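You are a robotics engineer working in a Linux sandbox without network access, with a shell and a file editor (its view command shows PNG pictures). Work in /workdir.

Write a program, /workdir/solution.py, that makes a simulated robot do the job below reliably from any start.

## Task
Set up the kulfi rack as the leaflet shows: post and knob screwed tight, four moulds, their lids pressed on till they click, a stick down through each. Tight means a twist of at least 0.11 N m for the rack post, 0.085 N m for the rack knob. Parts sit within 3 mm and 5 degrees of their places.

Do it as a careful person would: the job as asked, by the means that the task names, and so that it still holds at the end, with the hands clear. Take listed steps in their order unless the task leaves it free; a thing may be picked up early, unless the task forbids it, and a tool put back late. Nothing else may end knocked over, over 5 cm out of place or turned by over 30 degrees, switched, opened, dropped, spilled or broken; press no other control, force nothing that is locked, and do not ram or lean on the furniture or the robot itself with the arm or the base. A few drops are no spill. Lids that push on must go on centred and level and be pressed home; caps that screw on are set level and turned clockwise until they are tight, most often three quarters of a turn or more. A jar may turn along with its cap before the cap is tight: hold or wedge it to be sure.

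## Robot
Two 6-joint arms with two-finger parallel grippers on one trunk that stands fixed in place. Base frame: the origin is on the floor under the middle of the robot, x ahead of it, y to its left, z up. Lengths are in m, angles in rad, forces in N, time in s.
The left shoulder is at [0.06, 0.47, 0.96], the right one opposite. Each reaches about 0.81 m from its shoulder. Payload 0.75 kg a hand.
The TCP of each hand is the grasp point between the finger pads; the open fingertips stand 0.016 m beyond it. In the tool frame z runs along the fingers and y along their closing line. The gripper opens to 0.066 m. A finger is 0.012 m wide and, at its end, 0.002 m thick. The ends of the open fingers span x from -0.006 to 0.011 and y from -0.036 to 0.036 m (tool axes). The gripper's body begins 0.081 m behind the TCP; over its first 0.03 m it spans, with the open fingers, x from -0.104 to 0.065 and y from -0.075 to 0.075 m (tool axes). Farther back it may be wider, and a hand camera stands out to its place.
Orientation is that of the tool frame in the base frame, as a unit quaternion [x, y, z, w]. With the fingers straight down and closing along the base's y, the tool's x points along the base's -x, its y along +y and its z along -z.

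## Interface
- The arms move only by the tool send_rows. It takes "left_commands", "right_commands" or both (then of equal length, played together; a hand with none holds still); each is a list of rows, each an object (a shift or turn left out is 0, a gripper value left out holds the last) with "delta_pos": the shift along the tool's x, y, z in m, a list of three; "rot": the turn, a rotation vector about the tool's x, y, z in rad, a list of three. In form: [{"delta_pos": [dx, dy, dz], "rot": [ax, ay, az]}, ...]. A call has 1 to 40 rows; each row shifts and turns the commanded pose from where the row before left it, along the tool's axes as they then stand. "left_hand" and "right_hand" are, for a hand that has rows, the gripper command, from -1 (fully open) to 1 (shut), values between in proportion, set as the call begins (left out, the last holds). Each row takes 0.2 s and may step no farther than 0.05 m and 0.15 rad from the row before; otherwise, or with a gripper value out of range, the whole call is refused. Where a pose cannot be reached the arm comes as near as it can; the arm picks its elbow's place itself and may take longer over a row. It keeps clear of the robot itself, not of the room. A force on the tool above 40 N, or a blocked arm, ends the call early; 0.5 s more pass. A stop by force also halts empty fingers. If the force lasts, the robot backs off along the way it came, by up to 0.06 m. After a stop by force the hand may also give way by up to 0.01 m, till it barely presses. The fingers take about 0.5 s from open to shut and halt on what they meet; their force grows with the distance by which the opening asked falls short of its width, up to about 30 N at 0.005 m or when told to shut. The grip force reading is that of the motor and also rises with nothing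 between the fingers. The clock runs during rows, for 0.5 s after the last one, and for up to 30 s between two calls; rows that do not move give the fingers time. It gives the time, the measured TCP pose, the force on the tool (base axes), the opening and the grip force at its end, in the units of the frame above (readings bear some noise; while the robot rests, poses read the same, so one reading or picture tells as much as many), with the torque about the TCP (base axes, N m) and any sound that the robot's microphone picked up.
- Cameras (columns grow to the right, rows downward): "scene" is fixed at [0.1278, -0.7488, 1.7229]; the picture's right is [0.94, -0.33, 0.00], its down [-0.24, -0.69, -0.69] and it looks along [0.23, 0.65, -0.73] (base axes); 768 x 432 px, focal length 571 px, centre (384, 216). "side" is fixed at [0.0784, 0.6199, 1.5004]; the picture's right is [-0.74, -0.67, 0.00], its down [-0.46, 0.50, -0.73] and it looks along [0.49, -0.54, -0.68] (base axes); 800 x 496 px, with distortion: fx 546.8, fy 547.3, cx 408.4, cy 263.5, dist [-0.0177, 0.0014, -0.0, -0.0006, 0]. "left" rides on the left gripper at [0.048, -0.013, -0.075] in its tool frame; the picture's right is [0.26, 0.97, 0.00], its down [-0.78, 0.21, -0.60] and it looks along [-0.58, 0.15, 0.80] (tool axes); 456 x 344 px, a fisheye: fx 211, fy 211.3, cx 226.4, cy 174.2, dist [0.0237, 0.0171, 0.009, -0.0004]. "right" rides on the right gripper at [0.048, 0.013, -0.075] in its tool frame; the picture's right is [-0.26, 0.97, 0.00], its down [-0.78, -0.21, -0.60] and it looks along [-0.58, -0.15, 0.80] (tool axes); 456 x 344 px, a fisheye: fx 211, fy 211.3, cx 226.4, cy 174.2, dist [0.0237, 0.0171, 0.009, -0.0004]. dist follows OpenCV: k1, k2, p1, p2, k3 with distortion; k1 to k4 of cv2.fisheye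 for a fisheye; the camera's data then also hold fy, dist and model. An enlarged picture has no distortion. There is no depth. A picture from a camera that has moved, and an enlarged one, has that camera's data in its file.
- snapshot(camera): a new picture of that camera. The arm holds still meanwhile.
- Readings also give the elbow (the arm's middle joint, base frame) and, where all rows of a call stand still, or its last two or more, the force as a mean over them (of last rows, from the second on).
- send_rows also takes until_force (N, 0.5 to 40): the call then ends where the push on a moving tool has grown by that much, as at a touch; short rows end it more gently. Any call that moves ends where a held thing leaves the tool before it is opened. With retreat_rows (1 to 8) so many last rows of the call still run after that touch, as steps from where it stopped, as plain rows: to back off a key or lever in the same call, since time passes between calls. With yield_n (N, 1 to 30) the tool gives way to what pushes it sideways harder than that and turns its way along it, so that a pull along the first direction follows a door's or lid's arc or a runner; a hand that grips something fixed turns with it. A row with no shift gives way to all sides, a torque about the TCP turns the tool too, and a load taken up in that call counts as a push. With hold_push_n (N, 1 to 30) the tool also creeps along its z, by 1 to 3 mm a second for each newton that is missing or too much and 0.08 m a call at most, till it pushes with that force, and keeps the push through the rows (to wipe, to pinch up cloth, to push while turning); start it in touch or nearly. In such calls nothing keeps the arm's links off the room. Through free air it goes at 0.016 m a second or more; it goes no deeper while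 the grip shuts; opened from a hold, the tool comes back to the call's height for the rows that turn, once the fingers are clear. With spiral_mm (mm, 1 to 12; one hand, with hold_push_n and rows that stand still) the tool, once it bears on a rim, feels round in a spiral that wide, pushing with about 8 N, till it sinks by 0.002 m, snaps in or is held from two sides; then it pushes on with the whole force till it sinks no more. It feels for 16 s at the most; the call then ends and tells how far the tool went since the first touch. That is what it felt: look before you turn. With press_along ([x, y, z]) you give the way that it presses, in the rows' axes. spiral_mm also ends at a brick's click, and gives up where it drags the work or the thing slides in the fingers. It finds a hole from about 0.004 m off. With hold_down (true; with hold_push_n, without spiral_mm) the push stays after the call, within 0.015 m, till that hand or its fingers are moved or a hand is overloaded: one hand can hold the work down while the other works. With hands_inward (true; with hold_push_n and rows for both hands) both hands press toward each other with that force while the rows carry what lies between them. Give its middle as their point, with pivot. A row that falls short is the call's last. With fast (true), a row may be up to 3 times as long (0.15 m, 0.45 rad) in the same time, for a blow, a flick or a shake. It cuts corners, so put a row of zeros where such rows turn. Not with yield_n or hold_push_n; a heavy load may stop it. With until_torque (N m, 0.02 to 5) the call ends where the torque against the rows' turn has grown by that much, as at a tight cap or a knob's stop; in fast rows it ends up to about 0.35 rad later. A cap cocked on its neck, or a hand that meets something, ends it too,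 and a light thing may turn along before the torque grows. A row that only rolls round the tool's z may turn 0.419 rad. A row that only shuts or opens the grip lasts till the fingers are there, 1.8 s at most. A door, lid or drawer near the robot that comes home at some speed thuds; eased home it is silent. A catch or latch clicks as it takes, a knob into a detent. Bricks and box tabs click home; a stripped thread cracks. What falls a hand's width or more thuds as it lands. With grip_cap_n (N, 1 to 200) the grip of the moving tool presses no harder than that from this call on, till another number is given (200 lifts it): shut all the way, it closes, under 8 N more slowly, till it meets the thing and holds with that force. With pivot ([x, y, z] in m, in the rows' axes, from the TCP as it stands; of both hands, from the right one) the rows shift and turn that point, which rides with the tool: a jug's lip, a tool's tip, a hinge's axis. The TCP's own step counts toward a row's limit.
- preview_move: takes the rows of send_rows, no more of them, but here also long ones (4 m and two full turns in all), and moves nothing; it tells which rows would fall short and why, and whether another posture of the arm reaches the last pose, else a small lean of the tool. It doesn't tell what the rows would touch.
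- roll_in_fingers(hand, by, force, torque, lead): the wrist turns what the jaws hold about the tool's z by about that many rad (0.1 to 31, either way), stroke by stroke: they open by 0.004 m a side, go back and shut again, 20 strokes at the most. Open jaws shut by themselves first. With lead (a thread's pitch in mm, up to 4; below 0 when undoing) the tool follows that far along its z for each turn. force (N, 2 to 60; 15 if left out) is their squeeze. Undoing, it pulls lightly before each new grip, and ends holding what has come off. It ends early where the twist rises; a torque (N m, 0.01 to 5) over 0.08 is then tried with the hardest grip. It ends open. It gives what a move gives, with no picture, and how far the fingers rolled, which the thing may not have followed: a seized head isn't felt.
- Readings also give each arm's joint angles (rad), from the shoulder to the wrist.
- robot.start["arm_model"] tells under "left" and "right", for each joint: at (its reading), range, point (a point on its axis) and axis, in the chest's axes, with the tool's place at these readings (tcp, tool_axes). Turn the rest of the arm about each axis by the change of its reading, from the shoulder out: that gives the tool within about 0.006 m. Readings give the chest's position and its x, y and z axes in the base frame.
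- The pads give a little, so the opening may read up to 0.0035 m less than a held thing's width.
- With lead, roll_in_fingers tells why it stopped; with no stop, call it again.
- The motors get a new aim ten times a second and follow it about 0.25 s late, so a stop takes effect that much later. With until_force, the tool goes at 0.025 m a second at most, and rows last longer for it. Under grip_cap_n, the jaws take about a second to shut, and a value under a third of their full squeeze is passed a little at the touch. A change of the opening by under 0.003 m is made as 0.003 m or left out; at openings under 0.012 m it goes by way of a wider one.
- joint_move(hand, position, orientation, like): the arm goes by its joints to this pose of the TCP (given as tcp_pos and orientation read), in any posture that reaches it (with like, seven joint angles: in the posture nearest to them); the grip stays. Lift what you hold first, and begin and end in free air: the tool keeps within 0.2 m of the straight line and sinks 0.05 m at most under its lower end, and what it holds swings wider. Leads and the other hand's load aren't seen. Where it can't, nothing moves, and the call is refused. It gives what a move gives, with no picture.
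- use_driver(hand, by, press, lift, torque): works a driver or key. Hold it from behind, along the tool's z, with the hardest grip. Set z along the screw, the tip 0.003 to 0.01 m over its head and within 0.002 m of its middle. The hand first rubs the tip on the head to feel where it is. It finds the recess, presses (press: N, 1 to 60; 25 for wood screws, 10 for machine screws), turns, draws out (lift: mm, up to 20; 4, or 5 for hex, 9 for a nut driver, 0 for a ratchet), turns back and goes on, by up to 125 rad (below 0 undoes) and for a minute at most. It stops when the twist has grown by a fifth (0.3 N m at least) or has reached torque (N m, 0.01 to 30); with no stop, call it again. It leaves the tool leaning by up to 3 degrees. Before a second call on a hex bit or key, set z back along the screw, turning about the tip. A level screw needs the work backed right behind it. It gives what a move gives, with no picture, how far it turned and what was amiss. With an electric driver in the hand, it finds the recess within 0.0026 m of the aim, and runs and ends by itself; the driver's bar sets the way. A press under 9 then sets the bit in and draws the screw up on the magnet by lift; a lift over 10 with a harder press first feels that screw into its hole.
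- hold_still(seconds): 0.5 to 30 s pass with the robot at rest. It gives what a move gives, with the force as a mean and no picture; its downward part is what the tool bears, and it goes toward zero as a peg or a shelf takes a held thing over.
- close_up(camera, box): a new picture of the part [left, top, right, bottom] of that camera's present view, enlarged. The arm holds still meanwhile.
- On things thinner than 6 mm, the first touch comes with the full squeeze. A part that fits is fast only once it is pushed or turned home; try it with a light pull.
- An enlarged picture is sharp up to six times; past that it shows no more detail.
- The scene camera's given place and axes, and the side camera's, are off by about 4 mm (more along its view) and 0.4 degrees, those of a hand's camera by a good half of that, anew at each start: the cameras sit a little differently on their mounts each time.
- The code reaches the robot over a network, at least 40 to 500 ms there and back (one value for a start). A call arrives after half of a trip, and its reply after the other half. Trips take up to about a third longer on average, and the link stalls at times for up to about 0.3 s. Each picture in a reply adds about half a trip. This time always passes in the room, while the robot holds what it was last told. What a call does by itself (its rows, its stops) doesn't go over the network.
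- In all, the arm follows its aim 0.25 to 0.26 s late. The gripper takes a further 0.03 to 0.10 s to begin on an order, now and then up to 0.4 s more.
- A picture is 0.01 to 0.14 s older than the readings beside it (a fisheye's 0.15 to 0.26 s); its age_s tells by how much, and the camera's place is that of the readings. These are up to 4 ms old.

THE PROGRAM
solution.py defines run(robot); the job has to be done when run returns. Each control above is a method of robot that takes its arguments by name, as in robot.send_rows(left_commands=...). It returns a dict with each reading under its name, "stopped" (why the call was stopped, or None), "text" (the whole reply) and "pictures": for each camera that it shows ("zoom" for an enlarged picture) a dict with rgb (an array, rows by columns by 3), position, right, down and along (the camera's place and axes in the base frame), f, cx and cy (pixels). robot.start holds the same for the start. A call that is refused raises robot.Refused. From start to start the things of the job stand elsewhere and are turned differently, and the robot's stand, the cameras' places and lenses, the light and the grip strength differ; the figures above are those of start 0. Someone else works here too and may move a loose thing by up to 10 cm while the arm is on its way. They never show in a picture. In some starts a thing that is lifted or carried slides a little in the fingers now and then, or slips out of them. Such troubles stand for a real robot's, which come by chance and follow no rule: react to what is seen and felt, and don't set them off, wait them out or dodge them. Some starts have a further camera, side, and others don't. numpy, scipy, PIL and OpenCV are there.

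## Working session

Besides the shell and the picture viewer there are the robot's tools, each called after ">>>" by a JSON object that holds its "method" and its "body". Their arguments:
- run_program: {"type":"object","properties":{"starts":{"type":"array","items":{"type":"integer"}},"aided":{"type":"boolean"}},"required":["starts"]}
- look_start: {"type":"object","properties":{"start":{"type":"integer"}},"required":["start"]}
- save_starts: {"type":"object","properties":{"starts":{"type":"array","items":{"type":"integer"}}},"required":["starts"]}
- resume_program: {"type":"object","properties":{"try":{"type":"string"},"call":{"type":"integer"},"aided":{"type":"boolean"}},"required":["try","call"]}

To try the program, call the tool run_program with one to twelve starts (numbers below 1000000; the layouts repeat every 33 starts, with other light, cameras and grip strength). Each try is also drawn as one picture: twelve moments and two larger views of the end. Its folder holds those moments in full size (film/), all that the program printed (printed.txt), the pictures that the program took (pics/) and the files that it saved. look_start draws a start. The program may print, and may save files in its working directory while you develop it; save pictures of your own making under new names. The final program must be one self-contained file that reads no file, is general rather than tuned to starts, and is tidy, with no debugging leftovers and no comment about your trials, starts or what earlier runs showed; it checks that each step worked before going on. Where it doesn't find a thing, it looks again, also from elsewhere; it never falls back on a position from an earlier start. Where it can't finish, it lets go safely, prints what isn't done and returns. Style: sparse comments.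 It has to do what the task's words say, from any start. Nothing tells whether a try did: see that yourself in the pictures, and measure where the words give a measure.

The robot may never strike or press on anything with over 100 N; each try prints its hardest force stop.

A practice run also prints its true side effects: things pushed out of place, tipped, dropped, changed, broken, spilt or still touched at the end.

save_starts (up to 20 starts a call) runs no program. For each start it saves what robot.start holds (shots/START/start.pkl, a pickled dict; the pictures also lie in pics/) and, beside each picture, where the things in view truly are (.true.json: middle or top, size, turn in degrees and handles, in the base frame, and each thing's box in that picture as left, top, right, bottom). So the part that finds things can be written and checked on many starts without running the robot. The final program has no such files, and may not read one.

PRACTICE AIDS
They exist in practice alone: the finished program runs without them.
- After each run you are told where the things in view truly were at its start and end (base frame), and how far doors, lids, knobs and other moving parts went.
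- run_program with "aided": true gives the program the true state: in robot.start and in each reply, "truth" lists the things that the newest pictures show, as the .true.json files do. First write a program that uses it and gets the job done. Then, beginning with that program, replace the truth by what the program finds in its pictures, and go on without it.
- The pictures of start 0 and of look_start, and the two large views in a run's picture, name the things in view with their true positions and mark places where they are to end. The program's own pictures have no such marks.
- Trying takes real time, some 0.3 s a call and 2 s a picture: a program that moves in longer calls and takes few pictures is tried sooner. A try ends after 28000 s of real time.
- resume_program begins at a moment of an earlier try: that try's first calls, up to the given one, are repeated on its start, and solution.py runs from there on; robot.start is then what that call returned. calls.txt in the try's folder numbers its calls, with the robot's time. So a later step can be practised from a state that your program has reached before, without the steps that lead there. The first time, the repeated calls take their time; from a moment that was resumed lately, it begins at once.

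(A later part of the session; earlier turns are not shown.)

```bash
cd /workdir; sed -n 1,380p dev/job.py
```

```text
# ---------------------------------------------------------------- the parts

def flat(shift, turn=.002):
    """The spread of a thing that stays on its support."""
    return np.diag([shift, shift, .0003, .002, .002, turn])


def loose(shift, turn):
    return np.diag([shift] * 3 + [turn] * 3)


def bearing(a, b):
    return np.degrees(np.arctan2(b[1] - a[1], b[0] - a[0]))


def apart(a, b):
    return np.hypot(a[0] - b[0], a[1] - b[1])


def turns(step, end=360):
    return [Pose(R=about(2, a)) for a in np.radians(np.arange(0, end, step))]


def lowered(pose, board):
    """The pose set down on the board or, beside it, on the table."""
    at = board.inv @ pose.p
    return pose.shifted(-Z * (at[2] + .012 * (abs(at[:2]) > BOARD_HALF).any()))


FALLEN = np.diag([.002, .002, .0005, .012, .012, .03])


class Part(Body):
    """A round part with its axis along z.

    It is gripped at height, where it is width thick, depth beyond the TCP, with the hand leaning by one of tilts.
    Its foot goes in by entry till it sits at level over the rack's base; it may be let go drops above that.
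    Lying about, it is looked for at middle over the board, and its axis leans by about one of leans.
    """
    foot, drops, entry, doubt = np.zeros(3), (0,), 0, flat(.002)

    def __init__(self, pose=None):
        super().__init__(type(self).__name__.lower(), self.pieces, pose or Pose())
        self.lost, self.hole, self.turned = pose is None, None, 0

    @property
    def opening(self):
        return min(self.width + (.012 if self.doubt is FALLEN else .02), .06)

    @property
    def upright(self):
        return self.pose.z[2] > .85

    def approaches(self):
        """The tilts to try; a negative one has the hand rolled half round."""
        return self.tilts if self.upright else [*range(self.tilts[0], 116, 10), -90]

    def grasps(self, tilt):
        R = pointing(0, tilt)
        return [turn @ Pose(Z * self.height - R @ [.0025, 0, self.depth], R) for turn in turns(15)]

    def rest(self, lean):
        """Its pose on a flat top, with its axis leaning toward x by so many degrees."""
        R = about(1, np.radians(lean))
        P = self.at(Pose(R=R)).points
        return Pose([-(P[:, 0].min() + P[:, 0].max()) / 2 * bool(lean), 0, -P[:, 2].min()], R)

    def stances(self, board):
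        """The upright poses that it can have at its place."""
        return [lowered(self.pose, board)]

    def tumbles(self, base):
        """The poses that it can have fallen into on a base."""
        step = lambda lean: 180 if self.leans[0] else 45 if lean % 180 else 360
        return [base @ turn @ self.rest(lean) for lean in self.leans for turn in turns(step(lean))]


class Post(Part):
    pieces, height, width, depth, tilts, leans = POST, .087, .022, .003, range(30, 80, 10), (86, 72, 100)
    level, entry, middle, catch, thread = PLATE, .0083, .01, .0038, 25


class Knob(Part):
    pieces, height, width, depth, tilts, leans = KNOB, .02, .036, .008, range(10, 70, 10), (0, 62, 90, 165)
    level, entry, middle, catch, thread = PLATE + .1, .009, .02, .0026, 38


class Mould(Part):
    pieces, height, width, depth, tilts, leans = MOULD, .0135, .0438, .008, range(70, 120, 5), (78, 62, 94)
    level, entry, middle, foot, drops = PLATE, .0828, .018, -Z * .0828, (.004, .012, .02, .03)

    def approaches(self):
        return [*self.tilts, -90]


class Lid(Part):
    """It is gripped by its boss or, overturned, by its rim."""
    pieces, depth, tilts, leans = LID, .008, range(0, 75, 5), (0, 180, 155, 25, 90)
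    level, entry, middle, overturned = PLATE + .0036, .0108, .011, False
    height = property(lambda self: .005 if self.overturned else .018)
    width = property(lambda self: .0506 if self.overturned else .0146)

    def approaches(self):
        return self.tilts if not self.overturned else (135, -140, 155, -160) if self.pose.z[2] < -.7 else (120, 90, 60, -90)

    def grasps(self, tilt):
        if self.overturned:
            return super().grasps(tilt)
        R = pointing(0, tilt)
        at = Z * (.0148 - (R @ [.0084, 0, .016])[2]) - (R @ [.0035, 0, .0135]) * [1, 1, 0]
        return [turn @ Pose(at, R) for turn in turns(15)]

    def stances(self, board):
        """Across the board's edge a lid tips over till its rim is on the table."""
        at = (board.inv @ self.pose @ (Z * self.middle)) * [1, 1, 0]
        axis = np.argmax(abs(at[:2]) - BOARD_HALF)
        out, over = np.eye(3)[axis] * np.sign(at[axis]), abs(at[axis]) - BOARD_HALF[axis]
        found = [Pose(at - Z * .012 * (over > .02))] * int(over < .006 or over > .024)
        if -.003 < over < .032:
            tilt = np.arcsin(.012 / (.0253 + max(over - .004, 0)))
            R = rot(np.cross(Z, out) * tilt)
            found.append(Pose(at - out * over + R @ out * (over - self.middle * np.sin(tilt)) / np.cos(tilt), R))
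        return [board @ pose for pose in found]


class Stick(Part):
    pieces, height, width, depth, tilts, leans = STICK, .123, .005, .008, range(10, 70, 10), (90, 74, 106)
    level, entry, middle, doubt = PLATE - .0786, .1045, .0025, np.diag([.002, .002, .0005, .04, .04, .001])

    def approaches(self):
        return self.tilts if self.upright else (20, 30, 40, 50, -60, -75, -90)

    def reversed(self):
        return self.pose @ Pose(Z * .135, about(0, np.pi))

    def stances(self, board):
        """In the post's block a stick leans to some side."""
        hole = board @ STORES['post'][0]
        return [hole @ turn @ Pose(-X * .0045, about(1, .29)) for turn in turns(20)] + [hole]


class Rack(Body):
    height = PLATE

    def __init__(self):
        super().__init__('rack', RACK)
        self.lost = True


# ---------------------------------------------------------------- seeing and going

class Cell:
    """The two arms and what they know of the bench."""

    def __init__(self, robot):
        self.robot = robot
        self.arms = self.left, self.right = Arm(robot, 'left'), Arm(robot, 'right')
        self.board, self.rack = Body('board', BOARD), Rack()
        self.table, self.blocks, self.cradles, backdrop = (Body(name, pieces, carrier=self.board) for name, pieces in (
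            ('table', TABLE), ('blocks', BLOCKS), ('cradles', CRADLES), ('backdrop', BACKDROP)))
        self.fixed = [self.board, self.blocks, self.table, self.cradles, backdrop, Body('stand', STAND)]
        self.parts = [kind() for kind in [Post, Knob] + [Mould, Lid, Stick] * 4]
        self.sight = None

    def other(self, arm):
        return self.right if arm is self.left else self.left

    def things(self, but=()):
        return [b for b in self.fixed + [self.rack] + self.parts if b not in but and not (b.lost or b.carrier and b.carrier.lost)]

    def unused(self, kind):
        return [part for part in self.parts if isinstance(part, kind) and part.carrier is None]

    def placed(self, kind):
        return [part for part in self.parts if isinstance(part, kind) and part.carrier is self.rack]

    def open_holes(self, kind):
        """The places in the rack that are ready for a part of that kind."""
        under = {Knob: Post, Lid: Mould, Stick: Lid}.get(kind)
        ready = [part.hole for part in self.placed(under)] if under else [(0, 0)] if kind is Post else HOLES
        return [hole for hole in ready if hole not in [part.hole for part in self.placed(kind)]]

    def seat(self, kind, hole):
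        return self.rack.pose @ Pose([*hole, kind.level])

    def room(self, but=(), floor=()):
        return Room(self.things(but), [self.board, self.table, self.cradles, *floor])

    def look(self, arm, free=None, only=None, focus=None):
        """Corrects the arm, and the free bodies, by a picture; a focus (point, radius) enlarges it."""
        view, free, other = arm.picture(focus), free or {}, self.other(arm)
        pose, H = arm.camera()
        camera, tool = Body('camera', [], pose), arm.pose
        arm.tool.ride(camera)
        hands = other.bodies(other.pose, other.opening) + [Body('fingers', fingers(arm.opening), carrier=arm.tool)]
        traced = only or [self.board, self.blocks, self.rack] + [b for b in self.parts if b.carrier in (None, self.rack)]
        fit = Fit([(view, camera, self.things() + hands)], {camera: np.linalg.cholesky(H @ arm.cov @ H.T), **free}, traced + list(free))
        self.sight = Sight(view, camera.pose, [b.at(b.pose) for b in hands + [arm.part, other.part] if b])
        arm.tool.carrier, arm.tool.local = None, tool
        if fit.weight.sum() > .2 * len(fit.weight):
            arm.learn(H, pose.twist_to(camera.pose), fit.covariance(camera))
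        sighted(arm, fit, pose, free)  #D
        return fit

    def calibrate(self, arm):
        """Finds how the camera sits on the hand, from the fingertips."""
        view, pose, H = arm.picture(), arm.eye(arm.state), np.eye(len(arm.state))[10:16]
        camera, tips = Body('camera', [], pose), Body('tips', fingers(arm.opening)[:2])
        bodies = [tips, Body('knuckles', fingers(arm.opening)[2:])]
        fit = Fit([(view, camera, bodies)], {camera: np.linalg.cholesky(H @ arm.cov @ H.T)}, [tips])
        arm.learn(H, pose.twist_to(camera.pose), fit.covariance(camera))
        log('mount', arm.state[10:16] * 1000, fit.seen(tips))  #D

    def go(self, arm, goal, opening=None, then=(), rank=2):
        """Travels through free air, sending the other arm home if it is in the way there or at the poses that follow."""
        other, width = self.other(arm), max(opening or 0, arm.opening)
        if rank and self.crowds(other, other.pose, [b for pose in (goal, *then) for b in arm.bodies(pose, width)]):
            self.park(other, rank - 1)
        way = lambda: route(arm, goal, self.things([arm.part]) + other.bodies(other.pose, other.opening), width)
        path = way() or (rank and self.park(other, rank - 1) and way())
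        if not path:
            raise Trouble(f'the {arm.name} arm has no free way')
        errors = np.linspace(arm.angles - arm.joints(arm.pose)[0], arm.joints(arm.as_read(goal))[0] - path[-1], len(path) + 1)
        arm.clear = 0
        arm.follow(path + errors[1:], still=2, opening=opening)
        log('  go miss', (arm.pose.twist_to(goal) * 1000).round(), 'q', path[-1].round(2))  #D
        arm.clear = goal.p[2]

    def crowds(self, arm, pose, bodies):
        return bool(bodies) and Obstacles(bodies).gap(arm.bodies(pose, WIDEST), .03, .025) < .025

    def park(self, arm, rank=2):
        side = np.sign(arm.shoulder[1])
        home = Pose([.3, side * .42, 1.04], pointing(-side * 10, 10))
        if np.linalg.norm(arm.pose.p - home.p) > .03:
            self.go(arm, home, rank=rank)
            return True

    def watch(self, arm, points, tilts, fars, but=(), keep=(), extra=lambda pose: 0, wide=45):
        """Places the arm where it sees the points and is clear of the bodies in keep, and looks; tells whether it could."""
        middle, bodies = points.mean(0), self.things(but) + list(keep)
        poses = [Pose(middle - R[:, 2] * far, R) for far in fars for tilt in tilts
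                 for R in (pointing(bearing(arm.shoulder, middle) + k, tilt) for k in range(-wide, wide + 1, 15))]
        here = arm.pose

        def cost(pose):
            if arm.strain(pose) > 6 or self.crowds(arm, pose, list(keep)):
                return np.inf
            seen = Sight(arm.lens, pose @ arm.mount, [Body('fingers', fingers(WIDEST), pose)]).find(points, bodies)[0]
            return 10 * (1 - len(seen) / len(points)) + extra(pose) + 2 * (pose is not here)

        pose, worth = self.room([arm.part]).best(arm, poses + [here], WIDEST, (0, -.01), cost)
        log('watch', arm.name, worth, pose is here)  #D
        if pose and pose is not here:
            self.go(arm, pose, None if arm.part else WIDEST)
        return pose and self.look(arm)

    def refine(self, body, trials, sights, enough=1, flaw=lambda: 0):
        """Gives the body the pose, out of rough (pose, spread) trials, that the sights bear out best; returns that share."""
        found, body.lost = [], False
        for body.pose, spread in trials:
            shots = [(sight.view, Body('camera', [], sight.camera),
                      self.things() + [other for other in sight.hands if other.pieces is not body.pieces]) for sight in sights]
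            fit = Fit(shots, {**{camera: loose(.0005, .001) for _, camera, _ in shots}, body: spread}, [body])
            found.append((fit.seen(body) - flaw(), body.pose))
            if found[-1][0] > enough:
                break
        share, body.pose = max(found, key=lambda trial: trial[0])
        log('  refine', len(sights), body.name, body.pose, [round(float(f[0]), 2) for f in found])  #D
        return share

    def find_board(self):
        for attempt in range(3):
            pictures = self.robot.snapshot(camera='scene')['pictures'] if attempt else self.robot.start['pictures']
            sights = [Sight(view, view.read, []) for view in (View(pictures[n]) for n in ('scene', 'side') if n in pictures)]
            chart = Chart(sights, [], Pose(Z * BOARD_TOP), (.05, .85), (-.8, .7), .005)
            score, rough = chart.best(self.board, [Pose(R=about(2, a)) for a in np.arange(-.3, .31, .03)], [0], rim=.03)[0]
            if score > .35:
                found = []
                for sight in sights:
                    self.refine(self.board, [(rough, np.diag([.01, .01, 1e-5, 1e-5, 1e-5, .02]))], [sight])
                    found.append(self.board.pose)
                self.board.pose = found[0].toward(found[-1], .5)
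                return
            for arm in self.arms:
                arm.move(Pose(arm.shoulder + [.2, 0, .12 + .05 * attempt], pointing(0, 10)), step=.02)
        raise Trouble('the board is not to be seen')

    def haunts(self, part, sights, least, fallen):
        """Groups of trials for a lost part, each with the doubt that it leaves: in its store, on the bench or the rack, at a seat."""
        kind, board, rest = type(part), self.board.pose, part.rest(part.leans[0])
        yield from (([(board @ store, kind.doubt)], kind.doubt) for store in STORES.get(part.name, []))
        if kind is Stick:
            yield [(pose, kind.doubt) for pose in part.stances(board)], kind.doubt
        tops = [(board, (-.2, .195 if part.pieces[0].stuff == STEEL else .225), (-.52, .48))]
        if fallen and not self.rack.lost:
            tops.append((self.rack.pose.shifted(Z * PLATE), (-.075, .075), (-.075, .075)))
        for top, xs, ys in tops:
            rests = [turn @ rest for turn in turns(7.5 if part.leans[0] else 360)]
            for score, part.pose in Chart(sights, self.things(), top, xs, ys).best(part, rests, [part.middle], 3):
                log('  found', part.name, score, part.pose)  #D
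                base = lowered(part.pose @ rest.inv, top)
                if score > least and not part.leans[0]:
                    yield [(pose, flat(.003)) for pose in part.stances(top)], kind.doubt
                if score > least and fallen:
                    spread = np.c_[loose(.004, .1), np.r_[unit(sights[0].camera.p - base.p) * .012, 0, 0, 0]]
                    yield [(pose, spread) for pose in part.tumbles(base)], FALLEN
        for hole in self.open_holes(kind) if fallen and not self.rack.lost else ():
            yield [(self.seat(kind, hole), loose(.003, .08))], FALLEN

    def afloat(self, body):
        """What speaks against a pose in which the body rests on nothing, or has sunk into the bench."""
        gap = max(Obstacles(self.things([body])).gap([body]), -Obstacles([self.board, self.table]).gap([body]))
        return 25 * max(gap - .002, 0)

    def second_sight(self, arm, body, first, sights):
        """A sight of a lost body from another side than the first, out of these or a new one."""
        P, axis = body.points[::9], body.pose.z * (abs(body.pose.z[2]) < .7)
        side = lambda eye: unit((eye - P.mean(0)) @ (np.eye(3) - np.outer(axis, axis)))
        alike = lambda eye: side(eye) @ side(first.camera.p)
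        for sight in sights:
            if alike(sight.camera.p) < .92 and len(sight.find(P, self.things())[0]) > .7 * len(P):
                return sight
        if self.watch(arm, P, (0, 20, 40), (.1, .16), extra=lambda pose: beyond(alike(pose @ arm.mount.p), .82, .06), wide=75):
            sights.append(self.sight)
            return self.sight

    def locate(self, body, sights, least=.4, arm=None):
        """Looks in the sights for a thing that is lost. Given an arm to look from a second side, the thing may have fallen over."""
        before, best, more = body.pose, (.38, None, None), []
        alike = [other.pose @ (Z * other.height) for other in self.things() if other.name == body.name]
        new = lambda pose: all(np.linalg.norm(pose @ (Z * body.height) - p) > .015 for p in alike)
        if body is self.rack:
            chart = Chart(sights, self.things(), self.board.pose, (-.18, .18), (-.43, .43))
            nearest = lambda pose: max((pose @ turn for turn in turns(90)), key=lambda pose: np.trace(pose.R @ before.R.T))
            groups = [([(nearest(pose), flat(.006, .08))], None)
                      for score, pose in chart.best(body, turns(7.5, 90), [.003, PLATE - .001], 2) if score > .2]
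        else:
            groups = self.haunts(body, sights, least, bool(arm))
        for trials, doubt in groups:
            if not new(trials[0][0]):
                continue
            P = body.at(trials[0][0]).points[::9]
            first = max(sights, key=lambda sight: len(sight.find(P, self.things())[0]) / np.linalg.norm(sight.camera.p - P[0]))
            share, body.lost = self.refine(body, trials, [first], .6), True
            second = arm and share > .3 and self.second_sight(arm, body, first, more)
            if second:
                share, body.lost = self.refine(body, trials, [first, second], .66, partial(self.afloat, body)), True
            if share > best[0] and new(body.pose):
                best = share, body.pose, doubt
            if best[0] > (.58 if second else .55):
                break
        body.pose, body.doubt, body.lost = best[1] or before, best[2], not best[1]
        if isinstance(body, Part) and not body.lost:
            self.take_stock(body, before)

    def take_stock(self, part, before):
        """Notes whether a part that was found stands at a seat; a mould or a stick may be home there."""
        if isinstance(part, Stick) and not part.upright and apart(part.reversed().p, before.p) < apart(part.pose.p, before.p):
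            part.pose = part.reversed()
        part.hole, part.overturned = None, not part.upright
        for hole in self.open_holes(type(part)):
            seat = self.seat(type(part), hole)
            if part.upright and apart(seat.p, part.pose.p) < .02 and part.pose.p[2] > seat.p[2] - .01:
                part.hole = hole
                if isinstance(part, (Mould, Stick)) and part.pose.p[2] < seat.p[2] + .003 and part.pose.z[2] > np.cos(.12):
                    part.pose = seat
                    part.ride(self.rack)

    def search(self, least=0):
        """Looks over the bench, from least places and more, till all that is lost has been found."""
        lost = lambda: [body for body in [self.rack] + self.parts if body.lost]
        places = [(.02, -.3), (0, .3), (.1, -.1), (.1, .15), (.14, -.3), (-.12, -.05), (.14, .33), (-.1, -.35), (-.1, .35), (.17, 0)]
        if lost() and not least:
            last = np.clip((self.board.pose.inv @ lost()[0].pose.p)[:2], -BOARD_HALF, BOARD_HALF)
            places = sorted(places + [last], key=lambda place: apart(place, last))
        sights = []
        for u, v in places:
            if len(sights) >= least and not lost():
                return
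```

```bash
cd /workdir; sed -n 381,740p dev/job.py
```

```text
            points = self.board.pose @ [(u + i, v + j, .01) for i in (-.07, 0, .07) for j in (-.08, 0, .08)]
            arm = min(self.arms, key=lambda arm: apart(arm.shoulder, points[4]) + .15 * bool(arm.part))
            if len(sights) >= least and apart(self.other(arm).pose.p, points[4]) < .25:
                self.park(self.other(arm))
            if not self.watch(arm, points, (0, 15, 30), (.22, .28) if sights or least else (.14, .2)):
                continue
            if len(sights) < min(least, 2):
                self.calibrate(arm)
                self.look(arm)
            if not sights:
                fallen = [part.pose.p for part in self.unused(Mould) if part.lost]
                for part in self.unused(Mould):
                    part.lost = any(apart(part.pose.p, p) < .1 for p in fallen)
            sights.append(self.sight)
            for body in lost() if len(sights) == least else ():
                self.locate(body, sights)
            for body in lost() if len(sights) > least else ():
                self.locate(body, sights[-1:], .3, arm)
        if lost():
            raise Trouble(f'a {lost()[0].name} is not to be found')

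    def review(self):
        """Checks in the last sight that the lids and the knob still lie where they did."""
        sight, moved = self.sight, None
        for kind in Lid, Knob:
            parts = [part for part in self.unused(kind) if not part.lost]
            for part in parts:
                i, uv = sight.find(part.pose @ ring(kind.middle, .01)[0], self.things([part]), .5)
                if len(i) > 30 and sum(sight.view.likeness(uv, stuff).mean() for stuff in (GREEN, WOOD)) > .7:
                    part.lost = True
            if parts and not any(part.lost for part in parts):
                chart = Chart([sight], self.things(), self.board.pose, (-.17, .17), (-.42, .42), .004, .5)
                score, stray = chart.best(parts[0], [Pose()], [kind.middle])[0]
                for part in parts if score > .7 else ():
                    part.lost = .03 < apart(part.pose.p, stray.p) < .13
            for part, before in [(part, part.pose) for part in parts if part.lost]:
                log('MOVED', part.name, part.pose)  #D
                self.locate(part, [sight], .5)
                moved = part if part.lost or apart(part.pose.p, before.p) > .008 else moved
        if moved:
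            raise Trouble(f'a {moved.name} has moved')

    def check_rack(self, fit):
        if fit.belies(self.rack, .3):
            self.rack.lost = True
            raise Trouble('the rack is not where it was')


# ---------------------------------------------------------------- handling

class Hands(Cell):
    """Taking, carrying and putting."""

    def grounded(self, part, pose):
        """The hand's pose; fingertips that come down to what the part lies on are set to just touch it."""
        grip = part.pose @ (Z * part.height)
        floor = grip[2] - cast([self.board, self.table, self.rack], grip + Z * .01, -Z[None])[0][0] + .01
        over = (pose @ [(x, y * (part.opening / 2 + .002), .016) for x in (-.0014, .0084) for y in (-1, 1)])[:, 2].min() - floor
        return pose.shifted(-Z * (over + .0012)) if over < .003 else pose

    def holds(self, arm, parts):
        """The part that is easiest to take, and the ways to do so as (cost, pose of the hand in the part's frame)."""
        def best(part, tilts, limit=np.inf):
            room = self.room([part], [self.rack] * (part.hole is not None or int(part.pose.p[2] > BOARD_TOP + .08)))
            poses = [part.pose @ grasp for tilt in tilts for grasp in part.grasps(tilt)]
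            if not part.upright:
                poses = [self.grounded(part, pose) for pose in poses if pose.z[2] < 0]
                poses = [pose for pose in poses if (pose.inv @ part.pose @ (Z * part.height))[2] < .0145]
            return room.best(arm, poses, part.opening, (0, .02, .05), lambda pose: abs(pose.z @ part.pose.z + 1) * 1.5, limit)

        part, limit = parts[0], np.inf
        for other in parts if parts[1:] else ():
            cost = best(other, other.approaches(), limit)[1]
            if cost < limit:
                part, limit = other, cost
        found = [best(part, [tilt], limit + 6) for tilt in part.approaches()]
        return part, sorted(((cost, part.pose.inv @ pose) for pose, cost in found if pose), key=lambda pair: pair[0])

    def berth(self, arm, part, grasp, seat, under=(), limit=np.inf):
        """The best pose of the hand for letting the part go at a seat, or else on the bench, and its cost."""
        poses = [seat.shifted(Z * drop) @ turn @ grasp for drop in (part.drops if under else (0, .005)) for turn in turns(15)]
        rise = lambda pose: 50 * (pose @ grasp.inv.p - seat.p)[2]
        return self.room([part], under).best(arm, poses, part.opening - .006, np.linspace(0, part.entry + .03, 3), rise, limit)

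    def pick(self, arm, part, grasp):
        def at(height):
            return (part.pose @ grasp if part.upright else self.grounded(part, part.pose @ grasp)).lifted(height)

        def check(share):
            if share < .25 or np.abs(before.twist_to(part.pose) * [10, 10, 10, 1, 1, 0]).max() > .15:
                part.lost = share < .4 or part.doubt is FALLEN
                raise Trouble(f'the {part.name} is not where it was')

        before = part.pose
        self.go(arm, at(.05), part.opening, [at(0)])
        share = self.look(arm, {part: part.doubt + flat(.002)}).seen(part)
        if isinstance(part, Lid) and part.doubt is not FALLEN and part.pose.p[2] < BOARD_TOP + .02:
            share = self.refine(part, [(pose, flat(.002)) for pose in part.stances(self.board.pose)], [self.sight])
        self.review()
        check(share)
        arm.move(at(.02))
        check(self.look(arm, {part: part.doubt / 2}).seen(part))
        arm.move(at(.005))
        arm.settle(at(0), .0012, .0015)
        log('at grasp', at(0).twist_to(arm.pose) * 1000)  #D
        if np.linalg.norm(arm.pose.p - at(0).p) < .005:
            arm.grip(0)
        if not arm.holds(part):
            arm.shunned.append(arm.pose)
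            part.lost = True
            raise Trouble(f'the fingers missed the {part.name}')
        arm.part, part.cov, part.origin, part.doubt = part, loose(.001, .01) ** 2, part.pose, type(part).doubt
        part.ride(arm.tool)
        arm.clear, part.hole = arm.pose.p[2] + max(.06, (part.hole is not None) * part.entry + .02), None
        arm.move(arm.pose.shifted(Z * (arm.clear - arm.pose.p[2])), step=.006)
        hook(self, arm)  #D
        self.measure(arm, slide=.002, pivot=.05)

    def slipping(self, arm, pose, slide, pivot):
        """The spread of the held part at a pose: it may slide between the pads and pivot about their closing line."""
        shifts, axes = arm.pose.R * [1, .5, 1] * slide, arm.pose.R * [.6, 1, .6] * pivot
        return np.block([[shifts, np.cross(pose.z * arm.part.height, axes.T).T], [0 * axes, axes]])

    def measure(self, arm, anchors=None, point=None, slide=.0005, pivot=.004):
        """Finds the held part, which may have slid and pivoted by so much or more; given a point, the other hand looks there too."""
        part, before = arm.part, arm.part.local
        A = self.slipping(arm, part.pose, slide, pivot)
        fit = self.look(arm, {part: np.linalg.cholesky(part.cov + A @ A.T)}, anchors)
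        if fit.belies(part, .5):
            fitted, grip = part.local, before @ (Z * part.height)
            poses = [arm.pose @ Pose(grip, about(1, a)) @ Pose(-grip) @ before for a in sorted(np.arange(-1.5, 1.6, .25), key=abs)]
            share = self.refine(part, [(pose, self.slipping(arm, pose, .004, .12)) for pose in poses], [self.sight], .62)
            if share > max(fit.seen(part) + .05, .35):
                fit = self.look(arm, {part: self.slipping(arm, part.pose, .0015, .025)}, anchors)
            else:
                part.local = fitted
        depth = np.r_[unit(part.pose.p - fit.camera.pose.p), 0, 0, 0] * .002
        part.cov = fit.covariance(part) + np.outer(depth, depth) + loose(.0003, .003) ** 2
        if part.local.z @ before.z < np.cos(.2):
            raise Trouble(f'the {part.name} has turned in the fingers')
        if point is not None:
            part.cov = self.look(self.other(arm), {part: np.linalg.cholesky(part.cov)}, anchors, (point, .035)).covariance(part)
        return fit

    def aim(self, arm, foot):
        """The hand's pose with the held part's foot at a point, righting the part if it leans."""
        part = arm.part
        if (part.carried @ part.local.z)[2] < np.cos(.025):
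            part.carried = swing(part.carried @ part.local.z, Z) @ part.carried
        return Pose(foot - part.carried @ (part.local @ part.foot), part.carried)

    def let_go(self, arm, carrier, pose, opening=None):
        part, arm.part = arm.part, None
        part.ride(carrier)
        part.pose = pose
        arm.grip(opening or part.opening - .006)
        arm.move(arm.pose.lifted(.04), step=.006)
        arm.clear = 0

    def put_down(self, arm, place):
        """Sets the held part on the bench."""
        part = arm.part
        place = (self.berth(arm, part, part.local.inv, place)[0] or place @ part.local.inv) @ part.local
        at = lambda height: place.shifted(Z * height) @ part.local.inv
        self.go(arm, at(.05), then=[at(0)])
        self.measure(arm, slide=.002, pivot=.05)
        self.review()
        arm.move(at(.04), at(.005))
        arm.move(at(-.001), step=.002, free=False)
        self.let_go(arm, None, place)
        part.lost = True
        self.look(arm)
        if part.upright:
            self.locate(part, [self.sight])

    def watch_over(self, arm, mouth, at, under):
        """Sets the other hand where it sees a mouth, aslant to this hand's own view; tells whether it could."""
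        part, watcher = arm.part, self.other(arm)
        poses = (arm.pose, at.shifted(Z * part.entry), at)[:2 + isinstance(part, Stick)]
        own = unit(mouth - poses[1] @ arm.mount.p)
        points = mouth + np.vstack([ring(z, .014)[0][::14] for z in (-.004, .004)])
        aslant = lambda pose: (beyond(abs(unit(mouth - pose @ watcher.mount.p) @ own), .55, .15)
                               + beyond(np.linalg.norm(mouth - pose.p), .15, .08))
        keep = [body for pose in poses for body in arm.bodies(pose, part.opening)]
        return self.watch(watcher, points, (50, 65), (.14, .2), [part] + under, keep, aslant)

    def hover(self, arm, seat, under, within, watched=True):
        """Brings the held part's foot just over the mouth of a seat; returns that mouth, and again if the other hand sees it."""
        part = arm.part
        mouth = seat @ (part.foot + Z * part.entry)
        off = lambda: apart(part.pose @ part.foot, mouth)
        at = self.berth(arm, part, part.local.inv, seat, under)[0]
        if not at:
            raise Trouble(f'no room for the hand with the {part.name}')
        part.carried, part.drop = at.R, (at @ part.local).p[2] - seat.p[2]
        self.go(arm, self.aim(arm, mouth + Z * .035 + (mouth - self.rack.pose.p) * [.3, .3, 0]), then=[at])
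        if self.measure(arm, slide=.002, pivot=.05).belies(self.rack, .4):
            before = self.rack.pose
            self.check_rack(self.look(arm, {self.rack: flat(.005, .06)}))
            if np.linalg.norm(before @ [.05, .05, 0] - self.rack.pose @ [.05, .05, 0]) > .003:
                raise Trouble('the rack has shifted')
        point = mouth if watched and self.watch_over(arm, mouth, at, under) else None
        for height in .018, .011, .007, .005, .004:
            arm.move(self.aim(arm, mouth + Z * height))
            self.measure(arm, under, point)
            log('over', (part.pose @ part.foot - mouth) * 1000, part.pose.z)  #D
            if height < .015 and off() < within and part.pose.z[2] > np.cos(.035):
                break
        for heights in [.003], [.013, .008, .003], [.013, .008, .003]:
            for height in heights:
                arm.move(self.aim(arm, mouth + Z * height))
            log('over', (part.pose @ part.foot - mouth) * 1000, part.pose.z)  #D
            if off() < within + .0012:
                break
        return mouth, point

    def enter(self, arm, mouth, depth, under, point):
        """Lowers the held part's foot that deep into a mouth, feeling round for it if need be."""
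        part, low = arm.part, mouth - Z * (depth + .002)
        circle = [low + .0012 * (X * np.cos(a) + Y * np.sin(a)) for a in np.linspace(0, 2 * np.pi, 9)]
        for way in [low], circle + [low]:
            arm.move(*[self.aim(arm, p) for p in way], step=.001, free=False)
            self.measure(arm, under, point, .001, .02)
            foot = part.pose @ part.foot
            log('enter', (foot - mouth) * 1000, part.pose.z)  #D
            if mouth[2] - foot[2] > .55 * depth and apart(foot, mouth) < .0025:
                return
            if apart(foot, mouth) > .004:
                break
        raise Trouble(f'the {part.name} did not go in')

    def straddle(self, part):
        """Sets the open right hand upright round the post or the knob."""
        arm = self.right
        R = pointing(bearing(arm.shoulder, part.pose.p), 0)
        at = lambda height: Pose(part.pose @ [0, 0, part.height + part.depth + height], R)
        if np.linalg.norm(arm.pose.p - at(.045).p) > .012:
            self.go(arm, at(.045), part.opening, [at(0) @ turn for turn in turns(60)])
        self.check_rack(self.look(arm, {self.rack: flat(.003, .03)}))
        self.review()
        if self.in_way(self.rack.pose.p, .004):
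            raise Trouble('something lies too near the rack')
        arm.move(at(.02), opening=part.opening)
        self.look(arm)
        arm.move(at(.005))
        arm.settle(at(0), .0008)

    def leave_rack(self, doubt):
        """Lifts the open right hand, and finds the rack, whose turn is known only to within doubt."""
        arm = self.right
        arm.roll(-arm.angles[5])
        arm.move(arm.pose.shifted(Z * .045), step=.006)
        self.look(arm, only=[self.board, self.blocks] + self.unused(Mould))
        trials = [(self.rack.pose @ Pose(R=about(2, a)), flat(.004, .08)) for a in np.arange(-doubt, doubt + .01, .2)]
        self.refine(self.rack, trials, [self.sight])
        self.check_rack(self.look(arm, {self.rack: flat(.002, .02)}))

    def clearance(self, body, spot):
        """How far a body keeps from the rack while that is slid to the spot and turned there."""
        P, way = body.points[::3, :2], np.linspace(self.rack.pose.p, spot, 8)[1:, :2]
        slid = np.abs((P[:, None] - way) @ self.rack.pose.R[:2, :2]).max(2).min() - .072
        return min(slid, np.linalg.norm(P - spot[:2], axis=1).min() - .102)

    def in_way(self, spot, margin):
        return [part for part in self.unused((Lid, Knob)) if not part.lost and self.clearance(part, spot) < margin]


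# ---------------------------------------------------------------- the job

class Job(Hands):
    spot = None

    def survey(self):
        self.find_board()
        for kind, seats in STORES.items():
            for part, seat in zip([part for part in self.parts if part.name == kind], seats):
                part.pose, part.lost = self.board.pose @ seat, False
        self.search(4)

    def choose_spot(self):
        """Where the rack is within easy reach of both arms and free to turn."""
        def cost(spot):
            free = min(self.clearance(body, spot) for body in [self.blocks, self.cradles] + self.unused(Mould))
            return (beyond(apart(spot, self.right.shoulder), .47, .03) + beyond(apart(spot, self.left.shoulder), .63, .05)
                    + beyond(-spot[0], -.36, .02) + beyond(-free, -.03, .01)
                    + 1.2 * len(self.in_way(spot, .012)) + 3 * apart(spot, self.rack.pose.p))

        return min((self.board.pose @ [u, v, 0] for u in np.arange(-.09, .07, .015) for v in np.arange(-.2, .07, .015)), key=cost)

    def make_room(self, spot, margin):
        """Puts aside what lies in the rack's way."""
        for _ in range(5):
            self.set_right()
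            if not (self.left.part or self.right.part or self.in_way(spot, margin)):
                return
            self.put_aside(self.in_way(spot, margin), spot)
        raise Trouble('the way is still not clear')

    def set_right(self):
        """Finds what is lost, turns overturned lids back and settles which end of a lying stick to take."""
        for _ in range(4):
            self.search()
            held = [arm.part for arm in self.arms if arm.part]
            lids = [part for part in held or self.unused(Lid) if isinstance(part, Lid) and part.overturned]
            if not lids:
                break
            self.turn_over(lids[0])
        else:
            raise Trouble('a lid lies overturned')
        for stick in [stick for stick in self.unused(Stick) if not (stick.upright or held)]:
            first, cost, stick.pose = stick.pose, self.effort([stick]), stick.reversed()
            if cost <= self.effort([stick]) + 2:
                stick.pose = first

    def turn_over(self, lid):
        """Takes a lid by its rim and lets it go just over the board, as nearly upright as the hand can bring it."""
        if self.effort([lid]) == np.inf:
            lid.lost = True
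            raise Trouble('no way to take an overturned lid')
        arm, _, holds = min(self.choices([lid]), key=lambda choice: choice[2][0][0])
        if not arm.part:
            self.pick(arm, lid, holds[0][1])
        places = [place.p for _, place in self.free_places(lid, self.spot, arm)]
        poses = [Pose(p + Z * height - R @ (lid.local @ (Z * lid.middle)), R)
                 for p, height, skew, tilt, roll in product(places[:4], (.03, .045, .06, .075), range(-60, 61, 30), range(0, 100, 10), (0, 180))
                 for R in [pointing(bearing(arm.shoulder, p) + skew, tilt, roll)]]
        cost = lambda pose: beyond(np.arccos((pose @ lid.local).z[2]), .5, .25) + 40 * ((pose @ lid.local).p[2] - BOARD_TOP)
        pose = self.room([lid]).best(arm, poses, WIDEST, (0, .03), cost)[0]
        if not pose:
            raise Trouble('no room to turn a lid over')
        log('## turn over', pose @ lid.local, pose)  #D
        self.go(arm, pose.shifted(Z * .04), then=[pose])
        self.look(arm)
        arm.move(pose)
        lid.lost = True
        self.let_go(arm, None, lid.pose, WIDEST)

    def effort(self, parts):
        return min([holds[0][0] for _, _, holds in self.choices(parts)], default=np.inf)

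    def choices(self, parts):
        """What each arm could best take, or what one holds, as (arm, part, holds)."""
        found = [(arm, arm.part, [(0, arm.part.local.inv)]) for arm in self.arms if arm.part]
        return found or [choice for choice in [(arm, *self.holds(arm, parts)) for arm in self.arms] if choice[2]]

    def put_aside(self, parts, spot):
        """Takes the handiest of the parts, or what is in hand, to a free place."""
        ways = [(cost, arm, part, grasp) for arm, part, holds in self.choices(parts) for cost, grasp in holds]
        found, limit = None, np.inf
        for cost, arm, part, grasp in sorted(ways, key=lambda way: way[0])[:8]:
            for price, place in self.free_places(part, spot, arm):
                if cost + price < limit:
                    total = cost + price + self.berth(arm, part, grasp, place, limit=limit - cost - price)[1]
                    if total < limit:
                        found, limit = (arm, part, grasp, place), total
        if not found:
            raise Trouble('no way to put a part aside')
        arm, part, grasp, place = found
        log('## clear', part.name, part.pose, arm.name, place, limit)  #D
        if not arm.part:
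```

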